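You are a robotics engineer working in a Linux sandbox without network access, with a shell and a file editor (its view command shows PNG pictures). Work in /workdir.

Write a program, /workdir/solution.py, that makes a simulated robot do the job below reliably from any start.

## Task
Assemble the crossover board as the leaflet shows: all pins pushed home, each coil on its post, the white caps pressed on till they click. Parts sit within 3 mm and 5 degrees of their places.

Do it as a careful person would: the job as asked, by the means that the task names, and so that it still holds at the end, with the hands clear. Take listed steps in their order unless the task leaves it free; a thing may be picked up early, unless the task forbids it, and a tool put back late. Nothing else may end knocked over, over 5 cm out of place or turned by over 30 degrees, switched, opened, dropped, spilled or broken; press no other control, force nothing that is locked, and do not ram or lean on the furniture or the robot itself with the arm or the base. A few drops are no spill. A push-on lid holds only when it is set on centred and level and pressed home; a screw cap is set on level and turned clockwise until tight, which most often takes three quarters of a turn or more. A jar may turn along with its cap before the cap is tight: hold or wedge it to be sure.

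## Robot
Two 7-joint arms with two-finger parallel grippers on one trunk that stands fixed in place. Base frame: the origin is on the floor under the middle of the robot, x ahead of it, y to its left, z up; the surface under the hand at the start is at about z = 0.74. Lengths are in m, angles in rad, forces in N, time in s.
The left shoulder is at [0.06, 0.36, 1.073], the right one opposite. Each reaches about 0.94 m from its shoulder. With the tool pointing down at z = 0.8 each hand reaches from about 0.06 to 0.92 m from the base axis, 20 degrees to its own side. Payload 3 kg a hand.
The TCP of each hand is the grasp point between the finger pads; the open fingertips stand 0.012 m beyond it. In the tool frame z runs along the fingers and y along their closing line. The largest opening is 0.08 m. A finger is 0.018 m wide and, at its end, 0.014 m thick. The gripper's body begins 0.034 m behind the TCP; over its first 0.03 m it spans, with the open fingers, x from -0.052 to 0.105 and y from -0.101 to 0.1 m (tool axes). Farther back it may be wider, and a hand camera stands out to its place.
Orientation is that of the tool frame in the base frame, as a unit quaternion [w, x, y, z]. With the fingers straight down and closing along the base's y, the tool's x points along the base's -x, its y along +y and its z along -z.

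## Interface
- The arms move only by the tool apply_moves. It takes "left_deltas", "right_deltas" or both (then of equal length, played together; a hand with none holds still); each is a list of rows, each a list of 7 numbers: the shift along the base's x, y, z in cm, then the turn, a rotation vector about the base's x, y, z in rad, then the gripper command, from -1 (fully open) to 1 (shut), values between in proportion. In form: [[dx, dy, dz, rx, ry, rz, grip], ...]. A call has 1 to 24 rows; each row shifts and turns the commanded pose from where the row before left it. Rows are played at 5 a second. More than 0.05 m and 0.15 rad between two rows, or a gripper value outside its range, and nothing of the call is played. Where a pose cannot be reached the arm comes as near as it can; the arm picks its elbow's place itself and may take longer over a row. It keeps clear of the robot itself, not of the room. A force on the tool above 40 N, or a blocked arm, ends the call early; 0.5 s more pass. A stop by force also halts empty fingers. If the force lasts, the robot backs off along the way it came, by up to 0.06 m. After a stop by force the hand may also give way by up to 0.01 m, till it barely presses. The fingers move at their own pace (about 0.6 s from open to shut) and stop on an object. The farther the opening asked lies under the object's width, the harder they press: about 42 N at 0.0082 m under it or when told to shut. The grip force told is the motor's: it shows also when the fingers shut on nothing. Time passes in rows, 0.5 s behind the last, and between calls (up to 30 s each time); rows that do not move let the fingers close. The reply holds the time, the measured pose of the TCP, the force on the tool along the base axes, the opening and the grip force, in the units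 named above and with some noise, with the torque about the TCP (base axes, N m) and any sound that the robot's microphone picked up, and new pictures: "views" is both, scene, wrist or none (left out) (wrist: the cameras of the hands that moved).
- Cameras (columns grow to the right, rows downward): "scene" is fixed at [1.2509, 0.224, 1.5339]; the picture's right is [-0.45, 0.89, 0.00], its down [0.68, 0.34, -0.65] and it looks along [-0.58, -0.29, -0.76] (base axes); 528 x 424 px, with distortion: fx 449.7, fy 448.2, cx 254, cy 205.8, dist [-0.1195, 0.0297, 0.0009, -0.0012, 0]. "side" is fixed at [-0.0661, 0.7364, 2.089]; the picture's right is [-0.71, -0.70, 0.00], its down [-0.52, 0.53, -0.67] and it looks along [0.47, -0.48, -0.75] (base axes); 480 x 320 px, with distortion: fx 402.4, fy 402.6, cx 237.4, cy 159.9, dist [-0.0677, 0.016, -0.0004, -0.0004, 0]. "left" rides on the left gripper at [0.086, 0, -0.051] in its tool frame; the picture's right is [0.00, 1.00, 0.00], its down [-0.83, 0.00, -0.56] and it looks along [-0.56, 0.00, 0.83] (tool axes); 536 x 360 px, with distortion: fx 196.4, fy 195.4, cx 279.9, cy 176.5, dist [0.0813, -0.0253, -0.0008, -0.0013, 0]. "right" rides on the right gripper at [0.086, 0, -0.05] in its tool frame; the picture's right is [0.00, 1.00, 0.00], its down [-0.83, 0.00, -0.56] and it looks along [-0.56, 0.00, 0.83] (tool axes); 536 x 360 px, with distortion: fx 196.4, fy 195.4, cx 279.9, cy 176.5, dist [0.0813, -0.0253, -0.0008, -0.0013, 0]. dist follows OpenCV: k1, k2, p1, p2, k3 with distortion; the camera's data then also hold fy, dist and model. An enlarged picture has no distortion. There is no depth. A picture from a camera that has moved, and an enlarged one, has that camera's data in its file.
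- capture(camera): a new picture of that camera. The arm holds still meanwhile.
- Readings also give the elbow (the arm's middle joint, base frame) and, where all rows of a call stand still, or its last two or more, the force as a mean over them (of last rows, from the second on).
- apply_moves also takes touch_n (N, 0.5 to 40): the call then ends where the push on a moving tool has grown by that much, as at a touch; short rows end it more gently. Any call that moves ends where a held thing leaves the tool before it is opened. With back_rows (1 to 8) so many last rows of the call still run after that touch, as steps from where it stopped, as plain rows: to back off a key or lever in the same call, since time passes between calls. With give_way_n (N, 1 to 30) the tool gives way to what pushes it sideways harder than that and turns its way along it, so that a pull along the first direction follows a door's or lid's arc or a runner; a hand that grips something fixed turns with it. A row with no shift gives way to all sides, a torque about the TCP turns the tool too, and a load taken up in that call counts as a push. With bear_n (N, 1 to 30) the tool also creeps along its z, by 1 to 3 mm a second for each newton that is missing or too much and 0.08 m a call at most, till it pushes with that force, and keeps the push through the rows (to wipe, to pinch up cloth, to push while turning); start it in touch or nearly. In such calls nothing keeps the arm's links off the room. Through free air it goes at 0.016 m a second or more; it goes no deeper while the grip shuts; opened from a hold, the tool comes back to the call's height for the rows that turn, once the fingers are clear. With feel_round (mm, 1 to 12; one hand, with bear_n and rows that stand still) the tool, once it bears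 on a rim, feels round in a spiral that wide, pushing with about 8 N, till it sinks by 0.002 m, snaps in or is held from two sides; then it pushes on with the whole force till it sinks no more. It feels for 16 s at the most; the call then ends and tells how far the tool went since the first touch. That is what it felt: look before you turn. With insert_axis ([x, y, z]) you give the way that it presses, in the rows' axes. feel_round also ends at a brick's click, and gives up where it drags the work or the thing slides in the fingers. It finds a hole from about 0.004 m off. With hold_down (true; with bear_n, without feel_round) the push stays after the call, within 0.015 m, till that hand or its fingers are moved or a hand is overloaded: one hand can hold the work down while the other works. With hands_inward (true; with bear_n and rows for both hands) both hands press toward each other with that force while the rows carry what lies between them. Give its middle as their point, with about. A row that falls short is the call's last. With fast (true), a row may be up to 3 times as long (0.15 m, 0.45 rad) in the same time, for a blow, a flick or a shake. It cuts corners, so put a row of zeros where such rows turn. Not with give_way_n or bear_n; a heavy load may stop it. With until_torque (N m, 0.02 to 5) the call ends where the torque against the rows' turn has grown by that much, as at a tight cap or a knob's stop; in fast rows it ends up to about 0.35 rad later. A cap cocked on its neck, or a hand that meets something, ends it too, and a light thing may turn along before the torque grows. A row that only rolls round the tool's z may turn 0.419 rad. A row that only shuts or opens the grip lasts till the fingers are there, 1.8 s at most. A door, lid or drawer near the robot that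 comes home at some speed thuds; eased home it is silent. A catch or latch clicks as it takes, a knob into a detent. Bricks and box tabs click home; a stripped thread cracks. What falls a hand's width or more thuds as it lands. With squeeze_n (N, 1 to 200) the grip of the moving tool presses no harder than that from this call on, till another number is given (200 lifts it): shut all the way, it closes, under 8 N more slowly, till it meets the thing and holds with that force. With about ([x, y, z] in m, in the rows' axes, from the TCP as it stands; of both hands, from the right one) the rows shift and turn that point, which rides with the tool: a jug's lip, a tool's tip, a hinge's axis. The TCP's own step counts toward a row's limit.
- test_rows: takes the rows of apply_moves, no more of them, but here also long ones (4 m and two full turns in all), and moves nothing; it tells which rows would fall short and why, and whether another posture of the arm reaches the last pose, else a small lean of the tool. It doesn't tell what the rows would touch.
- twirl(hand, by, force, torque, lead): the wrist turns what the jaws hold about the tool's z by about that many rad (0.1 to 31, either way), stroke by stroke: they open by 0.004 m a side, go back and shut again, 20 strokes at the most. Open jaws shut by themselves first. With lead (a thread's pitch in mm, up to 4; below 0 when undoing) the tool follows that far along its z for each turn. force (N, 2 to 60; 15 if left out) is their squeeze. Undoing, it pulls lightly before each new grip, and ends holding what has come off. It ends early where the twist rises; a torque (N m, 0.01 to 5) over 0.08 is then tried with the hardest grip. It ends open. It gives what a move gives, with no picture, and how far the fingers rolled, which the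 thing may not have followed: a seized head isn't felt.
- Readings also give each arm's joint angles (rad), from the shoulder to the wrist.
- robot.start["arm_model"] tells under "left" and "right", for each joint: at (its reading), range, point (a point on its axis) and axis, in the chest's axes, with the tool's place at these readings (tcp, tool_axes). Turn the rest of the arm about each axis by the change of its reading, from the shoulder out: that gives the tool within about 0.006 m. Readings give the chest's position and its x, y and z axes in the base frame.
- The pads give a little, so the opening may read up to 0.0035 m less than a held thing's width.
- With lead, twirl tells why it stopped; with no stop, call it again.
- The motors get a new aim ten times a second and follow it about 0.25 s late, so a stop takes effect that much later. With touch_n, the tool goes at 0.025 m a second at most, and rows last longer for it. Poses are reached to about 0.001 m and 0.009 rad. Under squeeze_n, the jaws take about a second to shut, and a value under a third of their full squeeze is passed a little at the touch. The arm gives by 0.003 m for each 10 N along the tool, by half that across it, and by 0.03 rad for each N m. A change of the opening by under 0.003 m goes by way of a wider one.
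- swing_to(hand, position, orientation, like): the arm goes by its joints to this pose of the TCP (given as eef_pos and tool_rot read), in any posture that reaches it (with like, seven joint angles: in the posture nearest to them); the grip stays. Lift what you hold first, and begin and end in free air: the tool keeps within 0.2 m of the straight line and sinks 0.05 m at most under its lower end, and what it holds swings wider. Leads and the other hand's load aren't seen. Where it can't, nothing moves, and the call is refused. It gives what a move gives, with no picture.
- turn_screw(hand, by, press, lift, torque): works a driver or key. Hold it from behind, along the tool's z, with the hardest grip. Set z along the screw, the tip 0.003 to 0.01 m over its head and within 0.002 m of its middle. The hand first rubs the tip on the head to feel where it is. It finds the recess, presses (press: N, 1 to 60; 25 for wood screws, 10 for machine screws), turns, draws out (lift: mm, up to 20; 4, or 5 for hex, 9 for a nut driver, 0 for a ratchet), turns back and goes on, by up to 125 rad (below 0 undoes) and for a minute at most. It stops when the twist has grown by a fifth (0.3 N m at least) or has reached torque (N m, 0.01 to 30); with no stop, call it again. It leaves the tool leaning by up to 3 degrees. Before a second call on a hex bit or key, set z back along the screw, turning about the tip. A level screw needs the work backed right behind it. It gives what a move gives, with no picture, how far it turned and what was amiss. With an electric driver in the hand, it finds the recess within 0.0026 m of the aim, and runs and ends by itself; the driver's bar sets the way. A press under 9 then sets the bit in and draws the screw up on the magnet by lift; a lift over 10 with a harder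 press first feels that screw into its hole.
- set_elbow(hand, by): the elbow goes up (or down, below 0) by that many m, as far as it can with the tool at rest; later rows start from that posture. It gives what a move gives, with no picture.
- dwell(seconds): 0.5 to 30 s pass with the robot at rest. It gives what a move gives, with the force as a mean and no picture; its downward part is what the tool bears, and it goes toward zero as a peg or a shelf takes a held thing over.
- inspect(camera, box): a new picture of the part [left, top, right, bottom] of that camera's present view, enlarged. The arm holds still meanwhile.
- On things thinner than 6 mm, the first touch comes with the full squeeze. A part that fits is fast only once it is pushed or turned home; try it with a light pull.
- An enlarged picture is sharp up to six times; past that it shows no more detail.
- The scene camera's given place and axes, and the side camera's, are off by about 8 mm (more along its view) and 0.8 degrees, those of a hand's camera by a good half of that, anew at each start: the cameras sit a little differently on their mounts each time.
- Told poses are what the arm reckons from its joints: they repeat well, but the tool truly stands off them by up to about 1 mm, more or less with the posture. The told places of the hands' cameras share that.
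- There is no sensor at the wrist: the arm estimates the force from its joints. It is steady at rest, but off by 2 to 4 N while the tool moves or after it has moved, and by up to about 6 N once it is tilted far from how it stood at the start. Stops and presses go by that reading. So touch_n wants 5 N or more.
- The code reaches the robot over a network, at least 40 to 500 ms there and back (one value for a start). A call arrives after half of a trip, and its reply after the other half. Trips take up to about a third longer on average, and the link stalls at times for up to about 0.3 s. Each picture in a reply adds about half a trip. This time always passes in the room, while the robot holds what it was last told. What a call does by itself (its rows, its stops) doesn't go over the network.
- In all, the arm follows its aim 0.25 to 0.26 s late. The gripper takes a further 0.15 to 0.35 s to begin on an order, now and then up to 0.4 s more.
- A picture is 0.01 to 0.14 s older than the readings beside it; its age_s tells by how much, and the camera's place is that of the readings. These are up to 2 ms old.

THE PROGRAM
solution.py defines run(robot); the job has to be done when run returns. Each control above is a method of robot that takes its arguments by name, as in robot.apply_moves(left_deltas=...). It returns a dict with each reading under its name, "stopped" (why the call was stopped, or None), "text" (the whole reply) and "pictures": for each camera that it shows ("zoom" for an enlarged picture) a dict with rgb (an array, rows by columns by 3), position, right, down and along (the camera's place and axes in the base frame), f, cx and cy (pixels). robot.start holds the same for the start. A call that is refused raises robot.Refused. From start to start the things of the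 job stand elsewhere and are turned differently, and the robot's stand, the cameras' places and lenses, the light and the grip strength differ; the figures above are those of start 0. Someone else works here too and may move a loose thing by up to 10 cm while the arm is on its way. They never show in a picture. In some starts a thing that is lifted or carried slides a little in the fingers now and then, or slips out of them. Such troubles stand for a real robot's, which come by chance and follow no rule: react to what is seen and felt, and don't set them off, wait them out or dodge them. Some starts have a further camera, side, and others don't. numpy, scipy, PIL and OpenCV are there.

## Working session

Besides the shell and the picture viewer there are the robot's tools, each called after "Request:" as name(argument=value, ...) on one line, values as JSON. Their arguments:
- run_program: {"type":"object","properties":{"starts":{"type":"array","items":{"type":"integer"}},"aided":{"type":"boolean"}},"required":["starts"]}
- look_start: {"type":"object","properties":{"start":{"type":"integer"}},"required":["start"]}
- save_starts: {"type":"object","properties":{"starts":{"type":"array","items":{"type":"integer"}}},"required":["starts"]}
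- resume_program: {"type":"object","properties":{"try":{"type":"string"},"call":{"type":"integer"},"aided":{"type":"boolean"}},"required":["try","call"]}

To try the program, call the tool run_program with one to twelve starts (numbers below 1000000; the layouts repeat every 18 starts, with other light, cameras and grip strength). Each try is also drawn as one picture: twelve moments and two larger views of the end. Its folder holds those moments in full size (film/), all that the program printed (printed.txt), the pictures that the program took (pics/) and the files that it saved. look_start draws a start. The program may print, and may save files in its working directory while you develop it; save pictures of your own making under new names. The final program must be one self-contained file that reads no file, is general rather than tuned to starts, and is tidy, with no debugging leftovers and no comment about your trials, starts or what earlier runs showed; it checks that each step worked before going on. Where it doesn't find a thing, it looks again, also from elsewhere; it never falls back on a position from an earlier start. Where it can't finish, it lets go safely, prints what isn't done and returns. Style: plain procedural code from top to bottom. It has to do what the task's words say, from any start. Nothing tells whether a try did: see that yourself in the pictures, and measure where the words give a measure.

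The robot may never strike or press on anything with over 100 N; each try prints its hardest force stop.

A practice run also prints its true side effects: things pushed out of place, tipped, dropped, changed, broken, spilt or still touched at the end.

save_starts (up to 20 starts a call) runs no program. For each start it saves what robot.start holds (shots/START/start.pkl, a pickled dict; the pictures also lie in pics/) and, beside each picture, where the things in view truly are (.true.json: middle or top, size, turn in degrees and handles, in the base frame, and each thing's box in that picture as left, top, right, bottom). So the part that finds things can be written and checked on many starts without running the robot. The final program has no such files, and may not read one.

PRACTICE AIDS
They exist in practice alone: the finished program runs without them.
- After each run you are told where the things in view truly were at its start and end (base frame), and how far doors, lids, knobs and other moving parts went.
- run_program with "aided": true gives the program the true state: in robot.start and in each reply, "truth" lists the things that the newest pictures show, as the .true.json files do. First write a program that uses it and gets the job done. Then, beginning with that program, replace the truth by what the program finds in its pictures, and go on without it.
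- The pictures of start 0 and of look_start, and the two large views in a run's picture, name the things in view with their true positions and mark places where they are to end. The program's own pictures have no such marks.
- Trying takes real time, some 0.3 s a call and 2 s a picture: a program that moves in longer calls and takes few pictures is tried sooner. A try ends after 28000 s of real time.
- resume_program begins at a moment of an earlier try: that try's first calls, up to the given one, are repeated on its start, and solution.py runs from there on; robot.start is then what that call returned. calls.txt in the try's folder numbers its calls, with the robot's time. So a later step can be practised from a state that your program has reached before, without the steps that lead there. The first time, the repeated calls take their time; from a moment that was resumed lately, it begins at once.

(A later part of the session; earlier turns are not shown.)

```bash
cd /workdir && sed -n 1,480p solution.py
```

```text
"""Assemble the crossover board: resistors, capacitors and connector, then the coils, then their caps.

Each hand camera is first calibrated on the board's holes. Every part is then found in the pictures,
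gripped in a way that is within reach and clear of everything else, checked in the fingers, and pressed
home by touch. A part that is moved, slides or falls is looked for again and, if need be, stood up.
Lengths are in m, angles in rad and forces in N; a pose is a 4 x 4 matrix in the base frame.
"""
import cv2
import numpy as np
from scipy.optimize import least_squares
from scipy.spatial.transform import Rotation

# ---------------------------------------------------------------- the robot

SIDE = {"left": 1, "right": -1}
OTHER = {"left": "right", "right": "left"}
SHOULDER = {"left": np.array([0.06, 0.36, 1.073]), "right": np.array([0.06, -0.36, 1.073])}
ARM = 0.708                                   # shoulder to wrist, a little short of stretched
WRIST = 0.207                                 # from the wrist to the TCP
OPEN = 0.08
UP = np.array([0.0, 0.0, 1.0])
DOWN = np.diag([-1.0, 1.0, -1.0])             # fingers down, closing along y, camera toward the robot
CAMERA_AT = np.array([0.0862, 0.0, -0.0508])  # the hand camera in the tool frame
CAMERA_AXES = np.array([[0.0, -0.8269, -0.5623], [1.0, 0.0, 0.0], [0.0, -0.5623, 0.8269]])
# The hand as boxes (x, y and z ranges in the tool frame); a finger's y counts from its pad.
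FINGER = [((-0.009, 0.009), (0.0, 0.014), (-0.006, 0.012)), ((-0.010, 0.010), (0.010, 0.020), (-0.016, -0.008)),
          ((-0.010, 0.010), (0.014, 0.027), (-0.034, -0.016))]
PALM = [((-0.019, 0.019), (-0.101, 0.101), (-0.060, -0.034)), ((-0.028, 0.028), (-0.101, 0.101), (-0.105, -0.070)),
        ((-0.050, -0.028), (-0.017, 0.017), (-0.079, -0.043)), ((0.078, 0.093), (-0.014, 0.014), (-0.060, -0.047)),
        ((0.093, 0.107), (-0.014, 0.014), (-0.075, -0.063)), ((-0.050, 0.050), (-0.050, 0.050), (-0.220, -0.115))]

# ---------------------------------------------------------------- the parts
# A part's frame has its origin under the middle of its body, x along its row of pins and z up.

SIZE = {"white resistor": (0.0398, 0.0108, 0.0158), "green resistor": (0.0398, 0.0108, 0.0158),
        "yellow capacitor": (0.0306, 0.0147, 0.0248), "red capacitor": (0.0415, 0.0215, 0.0318),
        "blue capacitor": (0.0218, 0.0218, 0.0338), "orange connector": (0.0400, 0.0148, 0.0180),
        "large coil": (0.0560, 0.0560, 0.0220), "medium coil": (0.0450, 0.0450, 0.0220),
        "small coil": (0.0337, 0.0337, 0.0220), "cap": (0.0200, 0.0200, 0.0128),
        "kitting block": (0.150, 0.200, 0.016), "post": (0.008, 0.008, 0.030), "stop": (0.031, 0.011, 0.010),
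        "silver disc": (0.016, 0.016, 0.001)}     # on top of the blue capacitor
PITCH = {"white resistor": 0.0320, "green resistor": 0.0320, "yellow capacitor": 0.0239,
         "red capacitor": 0.0373, "blue capacitor": 0.0100, "orange connector": 0.0299}
PIN = 0.007
COILS = ("medium coil", "small coil", "large coil")
GROOVES = (-0.075, -0.025, 0.025, 0.075)      # they run along the kitting block's x
# A colour is one or more ranges: least and most hue (degrees), least and most saturation, least brightness.
# They hold once the picture is balanced so that the table looks like TABLE_RGB.
TABLE_RGB = np.array([110.0, 140.0, 165.0])
WHITE, COPPER, GREEN = [(-60, 300, 0.0, 0.19, 70)], [(8, 29, 0.42, 1.0, 25)], [(115, 160, 0.33, 1.0, 35)]
COLOUR = {**dict.fromkeys(["white resistor", "cap", "post", "stop", "silver disc"], WHITE),
          **dict.fromkeys(COILS, COPPER), "green resistor": GREEN, "yellow capacitor": [(42, 85, 0.38, 1.0, 55)],
          "red capacitor": [(-15, 11, 0.36, 1.0, 35)], "blue capacitor": [(215, 260, 0.42, 1.0, 35)],
          "orange connector": [(12, 31, 0.60, 1.0, 75), (12, 41, 0.51, 1.0, 115), (12, 25, 0.33, 1.0, 130)],
          "kitting block": [(26, 41, 0.22, 0.60, 55), (41, 75, 0.15, 0.38, 130)]}
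# Glossy sides mirror what is round them, so from above a part may show only its top: a thin slice of it.
SLICE = 0.002
SIZE.update({kind + " top": (length, width, SLICE) for kind, (length, width, _) in SIZE.items()})
COLOUR.update({kind + " top": colour for kind, colour in COLOUR.items()})

# ---------------------------------------------------------------- the board, as the leaflet shows it
# The board's frame has its origin in the middle of the top face, x toward the posts and y toward C1.

TABLE = 0.74
BOARD_RISE = 0.0135                           # the top face above the table
BOARD, HOLDER = (0.085, 0.130), (0.098, 0.143)  # half the length and width of the board and of the plate under it
STOPS = [(x * i, y * j, yaw) for x, y, yaw in ((0.061, 0.136, 0.0), (0.091, 0.105, np.pi / 2))
         for i in (-1, 1) for j in (-1, 1)]   # the white blocks that keep the board on the plate
SLOTS = {"R1": ("white resistor", -0.0076, 0.0893), "R2": ("green resistor", -0.0076, -0.0008),
         "R3": ("white resistor", -0.0076, -0.0906), "C2": ("yellow capacitor", -0.0535, 0.0451),
         "C4": ("yellow capacitor", -0.0535, -0.0418), "J1": ("orange connector", -0.0535, -0.0967),
         "C3": ("blue capacitor", -0.0535, 0.0021), "C1": ("red capacitor", -0.0535, 0.0971)}
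POSTS = {"medium coil": (0.0470, -0.0906), "small coil": (0.0470, -0.0008), "large coil": (0.0470, 0.0893)}
HOLES = np.array([[x, y + side * PITCH[kind] / 2, 0.0] for kind, x, y in SLOTS.values() for side in (-1, 1)])
STEPS = {**{name: (kind, (x, y, 0.0)) for name, (kind, x, y) in SLOTS.items()},   # in the leaflet's order
         **{coil: (coil, (x, y, 0.0)) for coil, (x, y) in POSTS.items()},
         **{"cap on the " + coil: ("cap", (x, y, SIZE[coil][2])) for coil, (x, y) in POSTS.items()}}

# What is known as the work goes on. Under "left" and "right": that arm's readings, its camera's errors, where
# it finds the board, and its load. Under "loose": the parts still to be placed, each a "thing" with its kind,
# its pose and how sure that is. Under "block": the kitting block's pose. Under "done": the finished steps.
state = {}


class Failed(Exception):
    """A step could not be done."""


# ---------------------------------------------------------------- geometry

def turn(axis, angle):
    return Rotation.from_euler(axis, angle).as_matrix()


def rotvec(matrix):
    return Rotation.from_matrix(matrix).as_rotvec()


def frame(position, axes=np.eye(3)):
    pose = np.eye(4)
    pose[:3, :3], pose[:3, 3] = axes, position
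    return pose


def nudge(step):
    """The pose for a shift step[:3] and a rotation vector step[3:6]."""
    return frame(step[:3], cv2.Rodrigues(np.array(step[3:6], float))[0])


def apply(pose, points):
    return np.asarray(points, float) @ pose[:3, :3].T + pose[:3, 3]


def raised(pose, by):
    return frame(pose[:3, 3] + by * UP, pose[:3, :3])


def at_height(pose, z):
    return raised(pose, z - pose[2, 3])


def heading(pose):
    """The direction of the pose's x axis, seen from above."""
    return np.arctan2(pose[1, 0], pose[0, 0])


def tilt(pose):
    """How far the pose's z axis is from upright."""
    return np.arccos(np.clip(pose[2, 2], -1, 1))


def level_angle(pose):
    """The angle about the part's own z at which its side points neither up nor down."""
    return np.arctan2(-pose[2, 0], pose[2, 1])


def apart(a, b):
    """The level distance between two points."""
    return np.hypot(a[0] - b[0], a[1] - b[1])


def around(point, half, up=0.0):
    """The corners of a box that stands on the point."""
    hx, hy = np.broadcast_to(half, 2)
    return np.asarray(point) + np.array([[x, y, z] for x in (-hx, hx) for y in (-hy, hy) for z in (0, up)])


def is_round(kind):
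    return SIZE[kind][0] == SIZE[kind][1]


def has_hidden_pins(kind):
    """Whether the part has pins although its body doesn't show which way they run."""
    return is_round(kind) and kind in PITCH


def corners(kind):
    """Points whose hull is the part's body, with its rounded edges."""
    length, width, height = SIZE[kind]
    if is_round(kind):
        bevel = {"cap": 0.0013, "blue capacitor": 0.001, "post": 0.001}.get(kind, 0.0002)
        angles = np.linspace(0, 2 * np.pi, 36, endpoint=False)
        rings = [(width / 2, 0.0), (width / 2, height - bevel), (width / 2 - bevel, height)]
        return np.vstack([np.c_[r * np.cos(angles), r * np.sin(angles), np.full(36, z)] for r, z in rings])
    bevel = 0.0006 if kind in PITCH else 0.0001
    return np.vstack([around([0, 0, dz], (length / 2 - dx, width / 2 - dy), height - 2 * dz)
                      for dx, dy, dz in bevel * (1 - np.eye(3))])


def pins(kind):
    """The tips of the part's pins."""
    return np.array([[side * PITCH[kind] / 2, 0, -PIN] for side in (-1, 1) if kind in PITCH]).reshape(-1, 3)


def solid(kind):
    """Points whose hull takes in the part's body and pins."""
    return np.vstack([corners(kind), pins(kind)])


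def middle(kind, pose):
    return apply(pose, [0, 0, SIZE[kind][2] / 2])


def lowest(kind, pose):
    """The height of the lowest point of the part's body."""
    return apply(pose, corners(kind))[:, 2].min()


def within(pose, half, point):
    """Whether the point lies over the rectangle round the pose."""
    return (np.abs(apply(np.linalg.inv(pose), point)[:2]) <= half).all()


def table(hand):
    """The table's height as this arm finds it."""
    return state[hand]["board"][2, 3] - BOARD_RISE if "board" in state[hand] else TABLE


def seat(hand, step):
    """The pose that the step's part is to have."""
    return state[hand]["board"] @ frame(STEPS[step][1], turn("z", np.pi / 2))


def hand_axes(yaw, lean=0.0, roll=0.0):
    """Fingers down, the camera looking toward yaw; lean swings the fingertips that way, roll to its left."""
    return turn("z", yaw) @ turn("y", -lean) @ turn("x", roll) @ DOWN


def bearing(hand, points):
    """The direction from the shoulder to the points, seen from above."""
    way = np.asarray(points)[..., :2] - SHOULDER[hand][:2]
    return np.arctan2(way[..., 1], way[..., 0])


def twist(hand, poses):
    """How far the wrist is turned inward, toward the other hand, at these poses."""
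    yaw = np.arctan2(-poses[..., 0, 1], poses[..., 1, 1])
    return (SIDE[hand] * (bearing(hand, poses[..., :3, 3]) - yaw) + 2.35) % (2 * np.pi) - 2.35


def wrist(poses):
    return poses[..., :3, 3] - WRIST * poses[..., :3, 2]


def wrist_bend(hand, poses):
    """How far the fingers point below the forearm's line, with the elbow up."""
    way, axis = wrist(poses) - SHOULDER[hand], poses[..., :3, 2]
    out = np.hypot(way[..., 0], way[..., 1])
    pitch = np.arctan2(axis[..., 2], (axis * way)[..., :2].sum(-1) / out)
    joint = out + 1j * way[..., 2] - 0.088j * np.exp(1j * pitch)
    at_wrist = np.arccos(np.clip((np.abs(joint) ** 2 + 0.393 ** 2 - 0.327 ** 2) / (2 * 0.393 * np.abs(joint)), -1, 1))
    return np.angle(joint) - at_wrist - 0.212 - pitch


def reaches(hand, poses, arm=ARM):
    """Whether the arm is long enough for these poses."""
    axis, way = poses[..., :3, 2], wrist(poses) - SHOULDER[hand]
    along = (way * axis).sum(-1)
    return np.hypot(along, np.linalg.norm(way - along[..., None] * axis, axis=-1) - 0.088) <= arm


# ---------------------------------------------------------------- room for the hand

CELL, CORNER, CELLS = 0.002, np.array([0.30, -0.70]), (420, 700)  # the map of heights


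def disc(radius):
    """A round kernel with that radius in cells or pixels."""
    return cv2.getStructuringElement(cv2.MORPH_ELLIPSE, (2 * int(round(radius)) + 1,) * 2)


def cells(points):
    """The map's cells under the points."""
    return np.clip(np.rint((points[..., :2] - CORNER) / CELL).astype(np.int32), 0, np.array(CELLS, np.int32) - 1)


def fixed_things(hand):
    """The posts, the stops and the parts that are in place, each as its kind and pose."""
    if "board" not in state[hand]:
        return []
    board = state[hand]["board"]
    return ([("post", board @ frame([x, y, 0])) for x, y in POSTS.values()]
            + [("stop", board @ frame([x, y, -0.009], turn("z", yaw))) for x, y, yaw in STOPS]
            + [(STEPS[step][0], seat(hand, step)) for step in state["done"]])


def heights(hand, margin, without=None):
    """A map of how high the known things stand within margin of each cell."""
    things = fixed_things(hand) + [(thing["kind"], thing["pose"]) for thing in state["loose"] if thing is not without]
    if "block" in state:
        things.append(("kitting block", state["block"]))
    solids = [apply(pose, corners(kind)) for kind, pose in things]
    solids += [apply(thing["pose"], [tip, tip * [1, 1, 0]]) for thing in state["loose"] for tip in pins(thing["kind"])]
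    if "board" in state[hand]:
        solids += [apply(state[hand]["board"], around(z * UP, half)) for z, half in ((-0.007, HOLDER), (0, BOARD))]
    ground = np.full(CELLS, table(hand), np.float32)
    for points in sorted(solids, key=lambda points: points[:, 2].max()):
        cv2.fillConvexPoly(ground, cv2.convexHull(cells(points)[:, ::-1].copy()), float(points[:, 2].max()))
    if "leaflet" in state[hand]:
        foot, end = state[hand]["leaflet"]
        x, y = (CORNER[k] + CELL * np.arange(CELLS[k]) for k in (0, 1))
        ground += np.outer(np.clip(2 * (x - foot + 0.006), 0, 0.35), SIDE[hand] * (end - y) > -0.01)
    return cv2.dilate(ground, disc(margin / CELL))


def hand_points(opening):
    """Points all over the hand's surface, in the tool frame."""
    points = []
    for box in PALM + [(x, side * (np.array(y) + opening / 2), z) for x, y, z in FINGER for side in (-1, 1)]:
        spacing = 0.006 + 0.12 * abs(box[2][1])
        grid = np.stack(np.meshgrid(*[np.linspace(a, b, int(abs(b - a) / spacing) + 2) for a, b in box]), -1)
        grid[1:-1, 1:-1, 1:-1] = np.nan
        points.append(grid[~np.isnan(grid[..., 0])])
    return np.vstack(points)


def headroom(ground, poses, points):
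    """For each pose, by how much all the points stay above the ground."""
    room = []
    for first in range(0, len(poses), 200):
        some = poses[first:first + 200]
        placed = points @ some[:, :3, :3].transpose(0, 2, 1) + some[:, None, :3, 3]
        at = cells(placed)
        room.extend((placed[..., 2] - ground[at[..., 0], at[..., 1]]).min(1))
    return np.array(room)


# ---------------------------------------------------------------- moving

def note(reply):
    """Keep the readings of a reply, and whether a part was heard to snap home."""
    for hand in SIDE:
        if hand + "_eef_pos" in reply:
            w, x, y, z = reply[hand + "_tool_rot"]
            state[hand]["pose"] = frame(reply[hand + "_eef_pos"], Rotation.from_quat([x, y, z, w]).as_matrix())
            state[hand].update(gap=reply[hand + "_finger_gap"], elbow=np.array(reply[hand + "_elbow"]))
    sounds = " ".join(line for line in reply["text"].split("\n") if line.startswith("heard"))
    if "snap" in sounds or "click" in sounds:
        state["snapped"] = True
    return reply


def tool(hand):
    return state[hand]["pose"].copy()


def as_deltas(hand, rows):
    """The rows in the robot's form, with the opening that this hand is to have."""
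    grip = float(np.clip(1 - 2 * state[hand]["opening"] / OPEN, -1, 1))
    return {hand + "_deltas": [[*map(float, 100 * row[:3]), *map(float, row[3:]), grip] for row in rows]}


def tuck_elbow(hand):
    """Raise the elbow if it has swung aside, where it could meet the room."""
    outward = SIDE[hand] * turn("z", bearing(hand, wrist(tool(hand))))[:, 1]
    if not -0.10 < (state[hand]["elbow"] - SHOULDER[hand]) @ outward < 0.04:
        note(state["robot"].set_elbow(hand=hand, by=0.3))


def play(hand, rows, **options):
    """Play rows of shift and rotation vector, in calls that swing the elbow little; returns whether they all ran."""
    rows = np.array(rows)
    while len(rows):
        sweeps = np.abs(rows[:24, 5]) + 2 * np.hypot(*rows[:24, :2].T)
        swings = np.cumsum(np.hypot(*rows[:24, 3:5].T) + (0.1 + np.hypot(*tool(hand)[:2, 2])) * sweeps)
        count = max((swings <= 0.25).sum(), 1)
        if note(state["robot"].apply_moves(**as_deltas(hand, rows[:count]), **options))["stopped"]:
            return False
        if swings[count - 1] > 0.04 and not options:
            tuck_elbow(hand)
        rows = rows[count:]
    return True


def stride(start, end):
    """The shift and rotation vector from one pose to another."""
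    return np.r_[end[:3, 3] - start[:3, 3], rotvec(end[:3, :3] @ start[:3, :3].T)]


def move(hand, *poses, step=0.035, rest=1, **options):
    """Go through the poses in straight lines."""
    arm = state[hand]
    if np.linalg.norm(rotvec(arm["aim"] @ arm["pose"][:3, :3].T)) > 0.02:
        arm["aim"] = arm["pose"][:3, :3]
    rows = []
    for start, end in zip((frame(arm["pose"][:3, 3], arm["aim"]), *poses), poses):
        row = stride(start, end)
        count = int(max(np.linalg.norm(row[:3]) / step, np.linalg.norm(row[3:]) / 0.12)) + 1
        rows += [row / count] * count
    arm["aim"] = poses[-1][:3, :3]
    return play(hand, rows + [np.zeros(6)] * rest, **options)


def shift(hand, by, step, **options):
    """Shift the commanded pose in rows no longer than step."""
    count = int(np.linalg.norm(by) / step) + 1
    return play(hand, [np.r_[by, 0, 0, 0] / count] * count, **options)


def arrive(hand, *poses, tolerance=0.0007, **options):
    """Go through the poses and trim the last one by the readings; returns whether the hand got there."""
    free = move(hand, *poses, **options)
    for trims_left in (3, 2, 1, 0):
        off = (poses[-1] - tool(hand))[:3, 3]
        if not free or not trims_left or not tolerance < np.linalg.norm(off) < 0.01:
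            return free and np.linalg.norm(off) < max(tolerance, 0.003)
        free = shift(hand, 0.7 * off, 0.02)


def set_fingers(hand, opening):
    state[hand]["opening"] = min(opening, OPEN)
    play(hand, [np.zeros(6)] * 4)


def route(hand, start, end):
    """Poses that lead up from start and across to above end, with the hand and its load clear of all things."""
    way, twists = [start, end], twist(hand, np.array([start, end]))
    if np.ptp(twists) > 2.2:
        halfway = (start + end)[:3, 3] / 2
        way.insert(1, frame(halfway, hand_axes(bearing(hand, halfway) - SIDE[hand] * twists.mean())))
    crossing = []
    for a, b in zip(way, way[1:]):
        for row in np.outer(np.linspace(0, 1, 13), stride(a, b)):
            crossing.append(at_height(frame(a[:3, 3] + row[:3], nudge(row)[:3, :3] @ a[:3, :3]), 0.0))
    ground = np.maximum(heights(hand, 0.008), table(hand) + 0.05)
    level = 0.008 - headroom(ground, np.array(crossing), np.vstack([hand_points(OPEN), state[hand]["load"]])).min()
    return [at_height(pose, max(pose[2, 3], level)) for pose in way]


def travel(hand, pose, **options):
    """Go to the pose over all things; returns whether the hand got there."""
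    return arrive(hand, *route(hand, tool(hand), pose), pose, **options)


def rise(hand):
    """Go straight up till the hand and its load are above all things."""
    return move(hand, route(hand, tool(hand), tool(hand))[0], step=0.012, rest=0)


def can_follow(hand, poses):
    """Whether the arm could go through the poses."""
    make_way(hand)
    rows = [stride(start, end) for start, end in zip([tool(hand)] + poses, poses)]
    try:
        return "every row is in reach" in state["robot"].test_rows(**as_deltas(hand, rows))["text"]
    except state["robot"].Refused:
        return False


def park(hand):
    """Take the open hand up and back to its own side."""
    rest = frame([0.48, 0.38 * SIDE[hand], 0.98], DOWN)
    if np.abs(stride(tool(hand), rest)).max() > 0.02:
        state[hand]["opening"] = OPEN
        travel(hand, rest, tolerance=0.01)


def make_way(hand):
    """Take the other hand out of this one's way."""
    park(OTHER[hand])


def viewpoint(hand, axes, distance, target):
    """A pose within reach that has the target in the camera's view, clear of the fingers."""
    ray = axes @ CAMERA_AXES @ np.array([0.0, -0.16, 0.987])
    pose = frame(np.asarray(target) - distance * ray - axes @ CAMERA_AT, axes)
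    while not reaches(hand, pose, ARM - 0.005) and apart(pose[:3, 3], SHOULDER[hand]) > 0.3:
        pose[:3, 3] -= 0.004 * turn("z", bearing(hand, pose[:3, 3]))[:, 0]
    ground = np.maximum(heights(hand, 0.01), table(hand) + 0.05)
    return raised(pose, max(0.008 - headroom(ground, pose[None], hand_points(OPEN))[0], 0))


# ---------------------------------------------------------------- pictures

def camera_pose(picture):
    """The told pose of the camera, set right by the measured error of its mount."""
    return picture["told"] @ nudge(state[picture["hand"]]["mount"])


def project(picture, points, camera=None):
    """The pixels at which the picture shows the points."""
    camera = camera_pose(picture) if camera is None else camera
    seen = (np.asarray(points) - camera[:3, 3]) @ camera[:3, :3]
    return seen[..., :2] / np.maximum(seen[..., 2:], 1e-3) * picture["f"] + picture["centre"]


def cast(picture, pixels, z):
    """Where the rays through the pixels meet the height z."""
    camera = camera_pose(picture)
    flat = (np.asarray(pixels, float) - picture["centre"]) / picture["f"]
    rays = np.concatenate([flat, np.ones_like(flat[..., :1])], -1) @ camera[:3, :3].T
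    return camera[:3, 3] + rays * (z - camera[2, 3]) / np.minimum(rays[..., 2:], -1e-3)


def pixel_size(picture, point):
    """How long a pixel is at the point's distance."""
    camera = camera_pose(picture)
    return max((point - camera[:3, 3]) @ camera[:3, 2], 0.01) / picture["f"]
```

Request:
run_program(starts=[314,315,316,317,318,319,320,321,322,323,324,325], aided=false)

```text
start 314: the program ran to its end; ended at 547 s after 408 calls; force stops 0; side effects: none; picture: runs/025_start314/film.png
truly, at the start (base frame, m): large coil middle [0.857, 0.233, 0.751], turned -99.0 degrees; small coil middle [0.709, 0.315, 0.751], turned -92.0 degrees; medium coil middle [0.739, 0.23, 0.751], turned -98.0 degrees; white resistor middle [0.625, -0.241, 0.76], turned -95.0 degrees; green resistor middle [0.668, -0.321, 0.76], turned -95.0 degrees; white resistor middle [0.618, -0.316, 0.76], turned -95.0 degrees; red capacitor middle [0.774, -0.254, 0.768], turned -95.0 degrees; yellow capacitor middle [0.675, -0.245, 0.765], turned -95.0 degrees; blue capacitor middle [0.768, -0.329, 0.769], turned -95.0 degrees; yellow capacitor middle [0.718, -0.325, 0.765], turned -95.0 degrees; orange connector middle [0.725, -0.249, 0.761], turned -95.0 degrees; coil cap middle [0.631, 0.186, 0.746], turned -77.0 degrees; coil cap middle [0.598, 0.138, 0.746], turned -90.0 degrees; coil cap middle [0.639, 0.233, 0.746], turned -98.0 degrees; crossover board middle [0.745, -0.005, 0.764], turned -90.0 degrees; kitting block middle [0.696, -0.285, 0.748], turned -95.0 degrees
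truly, at the end (base frame, m): large coil middle [0.792, 0.085, 0.764], turned -113.0 degrees; small coil middle [0.791, -0.004, 0.764], turned -91.0 degrees; medium coil middle [0.792, -0.094, 0.764], turned 98.0 degrees; white resistor middle [0.737, -0.095, 0.758], turned -90.0 degrees; green resistor middle [0.737, -0.005, 0.758], turned -90.0 degrees; white resistor middle [0.736, 0.085, 0.757], turned -90.0 degrees; red capacitor middle [0.69, 0.093, 0.766], turned -90.0 degrees; yellow capacitor middle [0.69, 0.041, 0.762], turned -90.0 degrees; blue capacitor middle [0.691, -0.002, 0.767], turned -90.0 degrees; yellow capacitor middle [0.691, -0.046, 0.762], turned -90.0 degrees; orange connector middle [0.691, -0.101, 0.759], turned -90.0 degrees; coil cap middle [0.791, 0.085, 0.782], turned -93.0 degrees; coil cap middle [0.792, -0.095, 0.782], turned -91.0 degrees; coil cap middle [0.792, -0.005, 0.782], turned -113.0 degrees; kitting block middle [0.697, -0.285, 0.748], turned -95.0 degrees

start 315: the program ran to its end; ended at 776 s after 436 calls; force stops 0; side effects: none; picture: runs/025_start315/film.png
truly, at the start (base frame, m): large coil middle [0.813, 0.271, 0.751], turned -94.0 degrees; small coil middle [0.795, 0.341, 0.751], turned -82.0 degrees; medium coil middle [0.702, 0.24, 0.751], turned -108.0 degrees; white resistor middle [0.616, -0.215, 0.76], turned -90.0 degrees; green resistor middle [0.666, -0.291, 0.76], turned -90.0 degrees; white resistor middle [0.616, -0.291, 0.76], turned -90.0 degrees; red capacitor middle [0.766, -0.215, 0.768], turned -90.0 degrees; yellow capacitor middle [0.666, -0.215, 0.765], turned -90.0 degrees; blue capacitor middle [0.766, -0.291, 0.769], turned -90.0 degrees; yellow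 capacitor middle [0.716, -0.291, 0.765], turned -90.0 degrees; orange connector middle [0.716, -0.215, 0.761], turned -90.0 degrees; coil cap middle [0.606, 0.221, 0.746], turned -121.0 degrees; coil cap middle [0.723, 0.307, 0.746], turned -66.0 degrees; coil cap middle [0.555, 0.272, 0.746], turned -68.0 degrees; kitting block middle [0.691, -0.253, 0.748], turned -90.0 degrees; crossover board middle [0.745, -0.005, 0.764], turned -90.0 degrees
truly, at the end (base frame, m): large coil middle [0.792, 0.085, 0.764], turned -105.0 degrees; small coil middle [0.791, -0.005, 0.764], turned -82.0 degrees; medium coil middle [0.792, -0.095, 0.764], turned 76.0 degrees; white resistor middle [0.736, -0.095, 0.758], turned -90.0 degrees; green resistor middle [0.736, -0.005, 0.758], turned -90.0 degrees; white resistor middle [0.736, 0.085, 0.758], turned -90.0 degrees; red capacitor middle [0.69, 0.093, 0.766], turned -90.0 degrees; yellow capacitor middle [0.69, 0.041, 0.762], turned -90.0 degrees; blue capacitor middle [0.69, -0.002, 0.767], turned -90.0 degrees; yellow capacitor middle [0.69, -0.046, 0.762], turned -90.0 degrees; orange connector middle [0.69, -0.101, 0.759], turned -90.0 degrees; coil cap middle [0.791, -0.005, 0.782], turned -122.0 degrees; coil cap middle [0.791, 0.085, 0.782], turned -85.0 degrees; coil cap middle [0.791, -0.095, 0.782], turned -67.0 degrees; kitting block middle [0.69, -0.253, 0.748], turned -90.0 degrees

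start 316: the program ran to its end; ended at 613 s after 437 calls; force stops 0; side effects: none; picture: runs/025_start316/film.png
truly, at the start (base frame, m): large coil middle [0.823, 0.254, 0.751], turned -66.0 degrees; small coil middle [0.785, 0.333, 0.751], turned -119.0 degrees; medium coil middle [0.745, 0.23, 0.751], turned -94.0 degrees; white resistor middle [0.609, -0.237, 0.76], turned -82.0 degrees; green resistor middle [0.67, -0.305, 0.76], turned -82.0 degrees; white resistor middle [0.62, -0.312, 0.76], turned -82.0 degrees; red capacitor middle [0.758, -0.216, 0.768], turned -82.0 degrees; yellow capacitor middle [0.659, -0.23, 0.765], turned -82.0 degrees; blue capacitor middle [0.769, -0.291, 0.769], turned -82.0 degrees; yellow capacitor middle [0.719, -0.298, 0.765], turned -82.0 degrees; orange connector middle [0.708, -0.223, 0.761], turned -82.0 degrees; coil cap middle [0.63, 0.165, 0.746], turned -88.0 degrees; coil cap middle [0.731, 0.296, 0.746], turned -76.0 degrees; coil cap middle [0.668, 0.354, 0.746], turned -55.0 degrees; kitting block middle [0.689, -0.264, 0.748], turned -82.0 degrees; crossover board middle [0.745, -0.005, 0.764], turned -90.0 degrees
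truly, at the end (base frame, m): large coil middle [0.791, 0.085, 0.764], turned -81.0 degrees; small coil middle [0.791, -0.005, 0.764], turned -152.0 degrees; medium coil middle [0.792, -0.096, 0.764], turned 102.0 degrees; white resistor middle [0.737, -0.095, 0.758], turned -90.0 degrees; green resistor middle [0.737, -0.005, 0.758], turned -90.0 degrees; white resistor middle [0.736, 0.085, 0.758], turned -90.0 degrees; red capacitor middle [0.69, 0.093, 0.766], turned -90.0 degrees; yellow capacitor middle [0.69, 0.041, 0.762], turned -90.0 degrees; blue capacitor middle [0.691, -0.002, 0.767], turned -90.0 degrees; yellow capacitor middle [0.691, -0.046, 0.762], turned -90.0 degrees; orange connector middle [0.691, -0.101, 0.758], turned -90.0 degrees; coil cap middle [0.792, -0.095, 0.782], turned -162.0 degrees; coil cap middle [0.791, 0.085, 0.782], turned -94.0 degrees; coil cap middle [0.792, -0.005, 0.782], turned -55.0 degrees; kitting block middle [0.688, -0.264, 0.748], turned -82.0 degrees

start 317: the program ran to its end; ended at 685 s after 415 calls; force stops 0; side effects: none; picture: runs/025_start317/film.png
truly, at the start (base frame, m): large coil middle [0.833, 0.199, 0.751], turned -74.0 degrees; small coil middle [0.716, 0.285, 0.751], turned -94.0 degrees; medium coil middle [0.75, 0.211, 0.751], turned -84.0 degrees; white resistor middle [0.695, -0.269, 0.76], turned -78.0 degrees; green resistor middle [0.76, -0.333, 0.76], turned -78.0 degrees; white resistor middle [0.712, -0.343, 0.76], turned -78.0 degrees; red capacitor middle [0.842, -0.237, 0.768], turned -78.0 degrees; yellow capacitor middle [0.744, -0.258, 0.765], turned -78.0 degrees; blue capacitor middle [0.858, -0.311, 0.769], turned -78.0 degrees; yellow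 capacitor middle [0.809, -0.322, 0.765], turned -78.0 degrees; orange connector middle [0.793, -0.248, 0.761], turned -78.0 degrees; coil cap middle [0.583, 0.081, 0.746], turned -91.0 degrees; coil cap middle [0.677, 0.188, 0.746], turned -98.0 degrees; coil cap middle [0.76, 0.325, 0.746], turned -94.0 degrees; kitting block middle [0.777, -0.29, 0.748], turned -78.0 degrees; crossover board middle [0.745, -0.005, 0.764], turned -90.0 degrees
truly, at the end (base frame, m): large coil middle [0.791, 0.085, 0.764], turned -89.0 degrees; small coil middle [0.792, -0.004, 0.764], turned -93.0 degrees; medium coil middle [0.792, -0.095, 0.764], turned 127.0 degrees; white resistor middle [0.736, 0.085, 0.758], turned -90.0 degrees; green resistor middle [0.737, -0.004, 0.758], turned -90.0 degrees; white resistor middle [0.737, -0.094, 0.758], turned -90.0 degrees; red capacitor middle [0.69, 0.093, 0.766], turned -90.0 degrees; yellow capacitor middle [0.691, 0.041, 0.762], turned -90.0 degrees; blue capacitor middle [0.691, -0.002, 0.767], turned -90.0 degrees; yellow capacitor middle [0.691, -0.046, 0.762], turned -90.0 degrees; orange connector middle [0.691, -0.1, 0.759], turned -90.0 degrees; coil cap middle [0.792, -0.094, 0.782], turned -77.0 degrees; coil cap middle [0.792, -0.004, 0.782], turned -113.0 degrees; coil cap middle [0.791, 0.086, 0.782], turned -109.0 degrees; kitting block middle [0.777, -0.29, 0.748], turned -78.0 degrees

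start 318: the program ran to its end; ended at 544 s after 395 calls; force stops 0; side effects: none; picture: runs/025_start318/film.png
truly, at the start (base frame, m): large coil middle [0.814, 0.265, 0.751], turned -125.0 degrees; small coil middle [0.689, 0.337, 0.751], turned -79.0 degrees; medium coil middle [0.709, 0.225, 0.751], turned -90.0 degrees; white resistor middle [0.654, -0.236, 0.76], turned -90.0 degrees; green resistor middle [0.704, -0.312, 0.76], turned -90.0 degrees; white resistor middle [0.654, -0.312, 0.76], turned -90.0 degrees; red capacitor middle [0.804, -0.236, 0.768], turned -90.0 degrees; yellow capacitor middle [0.704, -0.236, 0.765], turned -90.0 degrees; blue capacitor middle [0.804, -0.312, 0.769], turned -90.0 degrees; yellow capacitor middle [0.754, -0.312, 0.765], turned -90.0 degrees; orange connector middle [0.754, -0.236, 0.761], turned -90.0 degrees; coil cap middle [0.594, 0.104, 0.746], turned -86.0 degrees; coil cap middle [0.648, 0.26, 0.746], turned -92.0 degrees; coil cap middle [0.648, 0.187, 0.746], turned -118.0 degrees; kitting block middle [0.729, -0.274, 0.748], turned -90.0 degrees; crossover board middle [0.745, -0.005, 0.764], turned -90.0 degrees
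truly, at the end (base frame, m): large coil middle [0.792, 0.084, 0.764], turned 164.0 degrees; small coil middle [0.791, -0.005, 0.764], turned -79.0 degrees; medium coil middle [0.792, -0.096, 0.764], turned 105.0 degrees; white resistor middle [0.736, -0.096, 0.757], turned -90.0 degrees; green resistor middle [0.736, -0.005, 0.757], turned -90.0 degrees; white resistor middle [0.736, 0.085, 0.758], turned -90.0 degrees; red capacitor middle [0.69, 0.093, 0.766], turned -90.0 degrees; yellow capacitor middle [0.69, 0.041, 0.762], turned -90.0 degrees; blue capacitor middle [0.69, -0.002, 0.767], turned -90.0 degrees; yellow capacitor middle [0.69, -0.046, 0.762], turned -90.0 degrees; orange connector middle [0.69, -0.101, 0.759], turned -90.0 degrees; coil cap middle [0.791, -0.095, 0.782], turned -71.0 degrees; coil cap middle [0.791, -0.005, 0.782], turned -92.0 degrees; coil cap middle [0.791, 0.085, 0.782], turned -133.0 degrees; kitting block middle [0.729, -0.274, 0.748], turned -90.0 degrees

start 319: the program ran to its end; ended at 92 s after 83 calls; force stops 0; side effects: none; picture: runs/025_start319/film.png
truly, at the start (base frame, m): large coil middle [0.823, 0.251, 0.751], turned -89.0 degrees; small coil middle [0.741, 0.328, 0.751], turned -63.0 degrees; medium coil middle [0.613, 0.147, 0.751], turned -124.0 degrees; white resistor middle [0.699, -0.275, 0.76], turned -91.0 degrees; green resistor middle [0.748, -0.351, 0.76], turned -91.0 degrees; white resistor middle [0.698, -0.351, 0.76], turned -91.0 degrees; red capacitor middle [0.849, -0.277, 0.768], turned -91.0 degrees; yellow capacitor middle [0.749, -0.275, 0.765], turned -91.0 degrees; blue capacitor middle [0.848, -0.353, 0.769], turned -91.0 degrees; yellow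 capacitor middle [0.798, -0.352, 0.765], turned -91.0 degrees; orange connector middle [0.799, -0.276, 0.761], turned -91.0 degrees; coil cap middle [0.682, 0.177, 0.746], turned -69.0 degrees; coil cap middle [0.72, 0.23, 0.746], turned -95.0 degrees; coil cap middle [0.668, 0.247, 0.746], turned -85.0 degrees; kitting block middle [0.773, -0.314, 0.748], turned -91.0 degrees; crossover board middle [0.745, -0.005, 0.764], turned -90.0 degrees
truly, at the end (base frame, m): large coil middle [0.823, 0.251, 0.751], turned -89.0 degrees; small coil middle [0.741, 0.328, 0.751], turned -63.0 degrees; medium coil middle [0.613, 0.147, 0.751], turned -124.0 degrees; white resistor middle [0.699, -0.275, 0.76], turned -91.0 degrees; green resistor middle [0.748, -0.351, 0.76], turned -91.0 degrees; white resistor middle [0.698, -0.351, 0.76], turned -91.0 degrees; red capacitor middle [0.849, -0.277, 0.768], turned -91.0 degrees; yellow capacitor middle [0.749, -0.275, 0.765], turned -91.0 degrees; blue capacitor middle [0.848, -0.353, 0.769], turned -91.0 degrees; yellow capacitor middle [0.798, -0.352, 0.765], turned -91.0 degrees; orange connector middle [0.799, -0.276, 0.761], turned -91.0 degrees; coil cap middle [0.682, 0.177, 0.746], turned -69.0 degrees; coil cap middle [0.72, 0.23, 0.746], turned -95.0 degrees; coil cap middle [0.668, 0.247, 0.746], turned -85.0 degrees; kitting block middle [0.773, -0.314, 0.748], turned -91.0 degrees
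Stopped: the right camera did not see enough of the board's holes. Not done: R1, R2, R3, C2, C4, J1, C3, C1, medium coil, small coil, large coil, cap on the medium coil, cap on the small coil, cap on the large coil.

start 320: the program ran to its end; ended at 672 s after 412 calls; force stops 0; side effects: none; picture: runs/025_start320/film.png
truly, at the start (base frame, m): large coil middle [0.838, 0.213, 0.751], turned -82.0 degrees; small coil middle [0.724, 0.282, 0.751], turned -81.0 degrees; medium coil middle [0.595, 0.135, 0.751], turned -91.0 degrees; white resistor middle [0.717, -0.213, 0.76], turned -112.0 degrees; green resistor middle [0.734, -0.302, 0.76], turned -112.0 degrees; white resistor middle [0.688, -0.283, 0.76], turned -112.0 degrees; red capacitor middle [0.856, -0.27, 0.768], turned -112.0 degrees; yellow capacitor middle [0.763, -0.232, 0.765], turned -112.0 degrees; blue capacitor middle [0.827, -0.34, 0.769], turned -112.0 degrees; yellow capacitor middle [0.781, -0.321, 0.765], turned -112.0 degrees; orange connector middle [0.809, -0.251, 0.761], turned -112.0 degrees; coil cap middle [0.626, 0.188, 0.746], turned -70.0 degrees; coil cap middle [0.609, 0.276, 0.746], turned -68.0 degrees; coil cap middle [0.672, 0.373, 0.746], turned -109.0 degrees; kitting block middle [0.772, -0.277, 0.748], turned -112.0 degrees; crossover board middle [0.745, -0.005, 0.764], turned -90.0 degrees
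truly, at the end (base frame, m): large coil middle [0.791, 0.086, 0.764], turned -97.0 degrees; small coil middle [0.791, -0.004, 0.764], turned -67.0 degrees; medium coil middle [0.791, -0.095, 0.764], turned -76.0 degrees; white resistor middle [0.736, -0.095, 0.758], turned -90.0 degrees; green resistor middle [0.737, -0.005, 0.758], turned -90.0 degrees; white resistor middle [0.737, 0.085, 0.758], turned -90.0 degrees; red capacitor middle [0.691, 0.093, 0.765], turned -90.0 degrees; yellow capacitor middle [0.691, 0.041, 0.762], turned -90.0 degrees; blue capacitor middle [0.691, -0.002, 0.767], turned -90.0 degrees; yellow capacitor middle [0.69, -0.046, 0.762], turned -90.0 degrees; orange connector middle [0.69, -0.101, 0.759], turned -90.0 degrees; coil cap middle [0.792, -0.005, 0.782], turned -70.0 degrees; coil cap middle [0.791, -0.095, 0.782], turned -68.0 degrees; coil cap middle [0.792, 0.085, 0.782], turned -124.0 degrees; kitting block middle [0.771, -0.277, 0.748], turned -112.0 degrees

start 321: the program ran to its end; ended at 728 s after 430 calls; force stops 0; side effects: none; picture: runs/025_start321/film.png
truly, at the start (base frame, m): large coil middle [0.853, 0.207, 0.751], turned -120.0 degrees; small coil middle [0.781, 0.349, 0.751], turned -56.0 degrees; medium coil middle [0.589, 0.084, 0.751], turned -64.0 degrees; white resistor middle [0.653, -0.265, 0.76], turned -98.0 degrees; green resistor middle [0.692, -0.347, 0.76], turned -98.0 degrees; white resistor middle [0.643, -0.34, 0.76], turned -98.0 degrees; red capacitor middle [0.802, -0.285, 0.768], turned -98.0 degrees; yellow capacitor middle [0.703, -0.272, 0.765], turned -98.0 degrees; blue capacitor middle [0.792, -0.361, 0.769], turned -98.0 degrees; yellow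 capacitor middle [0.742, -0.354, 0.765], turned -98.0 degrees; orange connector middle [0.752, -0.279, 0.761], turned -98.0 degrees; coil cap middle [0.684, 0.247, 0.746], turned -97.0 degrees; coil cap middle [0.594, 0.266, 0.746], turned -56.0 degrees; coil cap middle [0.753, 0.291, 0.746], turned -58.0 degrees; kitting block middle [0.722, -0.313, 0.748], turned -98.0 degrees; crossover board middle [0.745, -0.005, 0.764], turned -90.0 degrees
truly, at the end (base frame, m): large coil middle [0.792, 0.085, 0.764], turned -120.0 degrees; small coil middle [0.791, -0.005, 0.764], turned -42.0 degrees; medium coil middle [0.791, -0.095, 0.764], turned -49.0 degrees; white resistor middle [0.737, -0.095, 0.757], turned -90.0 degrees; green resistor middle [0.737, -0.005, 0.758], turned -90.0 degrees; white resistor middle [0.737, 0.084, 0.758], turned -90.0 degrees; red capacitor middle [0.691, 0.093, 0.766], turned -90.0 degrees; yellow capacitor middle [0.691, 0.04, 0.762], turned -90.0 degrees; blue capacitor middle [0.691, -0.002, 0.767], turned -90.0 degrees; yellow capacitor middle [0.691, -0.047, 0.762], turned -90.0 degrees; orange connector middle [0.691, -0.101, 0.759], turned -90.0 degrees; coil cap middle [0.792, -0.005, 0.782], turned -148.0 degrees; coil cap middle [0.792, -0.095, 0.782], turned -56.0 degrees; coil cap middle [0.792, 0.085, 0.782], turned -72.0 degrees; kitting block middle [0.723, -0.313, 0.748], turned -98.0 degrees

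start 322: the program ran to its end; ended at 356 s after 264 calls; force stops 0; side effects: none; picture: runs/025_start322/film.png
truly, at the start (base frame, m): large coil middle [0.859, 0.2, 0.751], turned -94.0 degrees; small coil middle [0.723, 0.343, 0.751], turned -62.0 degrees; medium coil middle [0.713, 0.193, 0.751], turned -91.0 degrees; white resistor middle [0.648, -0.263, 0.76], turned -95.0 degrees; green resistor middle [0.691, -0.343, 0.76], turned -95.0 degrees; white resistor middle [0.641, -0.339, 0.76], turned -95.0 degrees; red capacitor middle [0.797, -0.276, 0.768], turned -95.0 degrees; yellow capacitor middle [0.698, -0.268, 0.765], turned -95.0 degrees; blue capacitor middle [0.791, -0.352, 0.769], turned -95.0 degrees; yellow capacitor middle [0.741, -0.348, 0.765], turned -95.0 degrees; orange connector middle [0.748, -0.272, 0.761], turned -95.0 degrees; coil cap middle [0.56, 0.212, 0.746], turned -121.0 degrees; coil cap middle [0.606, 0.258, 0.746], turned -85.0 degrees; coil cap middle [0.619, 0.302, 0.746], turned -129.0 degrees; kitting block middle [0.719, -0.308, 0.748], turned -95.0 degrees; crossover board middle [0.745, -0.005, 0.764], turned -90.0 degrees
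truly, at the end (base frame, m): large coil middle [0.859, 0.2, 0.751], turned -94.0 degrees; small coil middle [0.723, 0.343, 0.751], turned -62.0 degrees; medium coil middle [0.713, 0.193, 0.751], turned -91.0 degrees; white resistor middle [0.737, -0.095, 0.758], turned -90.0 degrees; green resistor middle [0.737, -0.005, 0.757], turned -90.0 degrees; white resistor middle [0.737, 0.085, 0.758], turned -90.0 degrees; red capacitor middle [0.797, -0.277, 0.768], turned -95.0 degrees; yellow capacitor middle [0.691, 0.041, 0.762], turned -90.0 degrees; blue capacitor middle [0.79, -0.352, 0.769], turned -95.0 degrees; yellow capacitor middle [0.691, -0.046, 0.762], turned -90.0 degrees; orange connector middle [0.691, -0.101, 0.758], turned -90.0 degrees; coil cap middle [0.56, 0.212, 0.746], turned -121.0 degrees; coil cap middle [0.606, 0.258, 0.746], turned -85.0 degrees; coil cap middle [0.619, 0.302, 0.746], turned -129.0 degrees; kitting block middle [0.719, -0.308, 0.748], turned -95.0 degrees
Stopped: no blue capacitor was found. Not done: C3, C1, medium coil, small coil, large coil, cap on the medium coil, cap on the small coil, cap on the large coil.

start 323: the program ran to its end; ended at 735 s after 412 calls; force stops 0; side effects: none; picture: runs/025_start323/film.png
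truly, at the start (base frame, m): large coil middle [0.869, 0.187, 0.751], turned -84.0 degrees; small coil middle [0.734, 0.349, 0.751], turned -96.0 degrees; medium coil middle [0.776, 0.206, 0.751], turned -84.0 degrees; white resistor middle [0.605, -0.314, 0.76], turned -66.0 degrees; green resistor middle [0.681, -0.363, 0.76], turned -66.0 degrees; white resistor middle [0.635, -0.383, 0.76], turned -66.0 degrees; red capacitor middle [0.743, -0.254, 0.768], turned -66.0 degrees; yellow capacitor middle [0.651, -0.294, 0.765], turned -66.0 degrees; blue capacitor middle [0.773, -0.323, 0.769], turned -66.0 degrees; yellow capacitor middle [0.727, -0.343, 0.765], turned -66.0 degrees; orange connector middle [0.697, -0.274, 0.761], turned -66.0 degrees; coil cap middle [0.706, 0.222, 0.746], turned -94.0 degrees; coil cap middle [0.559, 0.264, 0.746], turned -71.0 degrees; coil cap middle [0.551, 0.326, 0.746], turned -90.0 degrees; kitting block middle [0.689, -0.318, 0.748], turned -66.0 degrees; crossover board middle [0.745, -0.005, 0.764], turned -90.0 degrees
truly, at the end (base frame, m): large coil middle [0.791, 0.086, 0.764], turned -98.0 degrees; small coil middle [0.791, -0.004, 0.764], turned -80.0 degrees; medium coil middle [0.792, -0.094, 0.764], turned -84.0 degrees; white resistor middle [0.736, 0.085, 0.757], turned -90.0 degrees; green resistor middle [0.737, -0.005, 0.758], turned -90.0 degrees; white resistor middle [0.737, -0.095, 0.758], turned -90.0 degrees; red capacitor middle [0.69, 0.093, 0.766], turned -90.0 degrees; yellow capacitor middle [0.691, 0.041, 0.762], turned -90.0 degrees; blue capacitor middle [0.691, -0.002, 0.767], turned -90.0 degrees; yellow capacitor middle [0.691, -0.046, 0.762], turned -90.0 degrees; orange connector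 middle [0.691, -0.101, 0.759], turned -90.0 degrees; coil cap middle [0.791, 0.085, 0.782], turned -110.0 degrees; coil cap middle [0.792, -0.005, 0.782], turned -71.0 degrees; coil cap middle [0.792, -0.095, 0.782], turned -89.0 degrees; kitting block middle [0.688, -0.319, 0.748], turned -66.0 degrees

start 324: the program ran to its end; ended at 671 s after 473 calls; force stops 0; side effects: none; picture: runs/025_start324/film.png
truly, at the start (base frame, m): large coil middle [0.831, 0.256, 0.751], turned -77.0 degrees; small coil middle [0.746, 0.33, 0.751], turned -83.0 degrees; medium coil middle [0.741, 0.218, 0.751], turned -68.0 degrees; white resistor middle [0.721, -0.272, 0.76], turned -92.0 degrees; green resistor middle [0.768, -0.35, 0.76], turned -92.0 degrees; white resistor middle [0.718, -0.348, 0.76], turned -92.0 degrees; red capacitor middle [0.871, -0.278, 0.768], turned -92.0 degrees; yellow capacitor middle [0.771, -0.274, 0.765], turned -92.0 degrees; blue capacitor middle [0.868, -0.354, 0.769], turned -92.0 degrees; yellow capacitor middle [0.818, -0.352, 0.765], turned -92.0 degrees; orange connector middle [0.821, -0.276, 0.761], turned -92.0 degrees; coil cap middle [0.587, 0.205, 0.746], turned -94.0 degrees; coil cap middle [0.632, 0.242, 0.746], turned -91.0 degrees; coil cap middle [0.623, 0.294, 0.746], turned -69.0 degrees; crossover board middle [0.745, -0.005, 0.764], turned -90.0 degrees; kitting block middle [0.795, -0.313, 0.748], turned -92.0 degrees
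truly, at the end (base frame, m): large coil middle [0.791, 0.086, 0.764], turned -151.0 degrees; small coil middle [0.791, -0.004, 0.764], turned -83.0 degrees; medium coil middle [0.791, -0.094, 0.764], turned 128.0 degrees; white resistor middle [0.737, -0.094, 0.758], turned -90.0 degrees; green resistor middle [0.737, -0.004, 0.758], turned -90.0 degrees; white resistor middle [0.736, 0.086, 0.758], turned -90.0 degrees; red capacitor middle [0.69, 0.093, 0.766], turned -90.0 degrees; yellow capacitor middle [0.691, 0.041, 0.762], turned -90.0 degrees; blue capacitor middle [0.691, -0.002, 0.767], turned -90.0 degrees; yellow capacitor middle [0.691, -0.045, 0.762], turned -90.0 degrees; orange connector middle [0.691, -0.1, 0.758], turned -90.0 degrees; coil cap middle [0.792, -0.094, 0.782], turned -126.0 degrees; coil cap middle [0.791, 0.086, 0.782], turned -106.0 degrees; coil cap middle [0.792, -0.004, 0.782], turned -136.0 degrees; kitting block middle [0.795, -0.313, 0.748], turned -92.0 degrees

start 325: the program ran to its end; ended at 553 s after 417 calls; force stops 0; side effects: none; picture: runs/025_start325/film.png
truly, at the start (base frame, m): large coil middle [0.88, 0.195, 0.751], turned -99.0 degrees; small coil middle [0.838, 0.28, 0.751], turned -69.0 degrees; medium coil middle [0.744, 0.221, 0.751], turned -120.0 degrees; white resistor middle [0.644, -0.275, 0.76], turned -82.0 degrees; green resistor middle [0.705, -0.343, 0.76], turned -82.0 degrees; white resistor middle [0.655, -0.351, 0.76], turned -82.0 degrees; red capacitor middle [0.793, -0.254, 0.768], turned -82.0 degrees; yellow capacitor middle [0.694, -0.268, 0.765], turned -82.0 degrees; blue capacitor middle [0.804, -0.329, 0.769], turned -82.0 degrees; yellow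 capacitor middle [0.754, -0.336, 0.765], turned -82.0 degrees; orange connector middle [0.743, -0.261, 0.761], turned -82.0 degrees; coil cap middle [0.599, 0.123, 0.746], turned -68.0 degrees; coil cap middle [0.751, 0.327, 0.746], turned -71.0 degrees; coil cap middle [0.596, 0.212, 0.746], turned -88.0 degrees; kitting block middle [0.724, -0.302, 0.748], turned -82.0 degrees; crossover board middle [0.745, -0.005, 0.764], turned -90.0 degrees
truly, at the end (base frame, m): large coil middle [0.792, 0.085, 0.764], turned -143.0 degrees; small coil middle [0.792, -0.005, 0.764], turned -53.0 degrees; medium coil middle [0.792, -0.096, 0.764], turned 75.0 degrees; white resistor middle [0.736, 0.085, 0.757], turned -90.0 degrees; green resistor middle [0.737, -0.005, 0.758], turned -90.0 degrees; white resistor middle [0.737, -0.096, 0.758], turned -90.0 degrees; red capacitor middle [0.69, 0.093, 0.766], turned -90.0 degrees; yellow capacitor middle [0.69, 0.041, 0.762], turned -90.0 degrees; blue capacitor middle [0.69, -0.002, 0.767], turned -90.0 degrees; yellow capacitor middle [0.691, -0.046, 0.762], turned -90.0 degrees; orange connector middle [0.691, -0.102, 0.759], turned -90.0 degrees; coil cap middle [0.792, -0.005, 0.782], turned -68.0 degrees; coil cap middle [0.791, 0.085, 0.782], turned -86.0 degrees; coil cap middle [0.792, -0.095, 0.782], turned -87.0 degrees; kitting block middle [0.724, -0.302, 0.748], turned -82.0 degrees
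```

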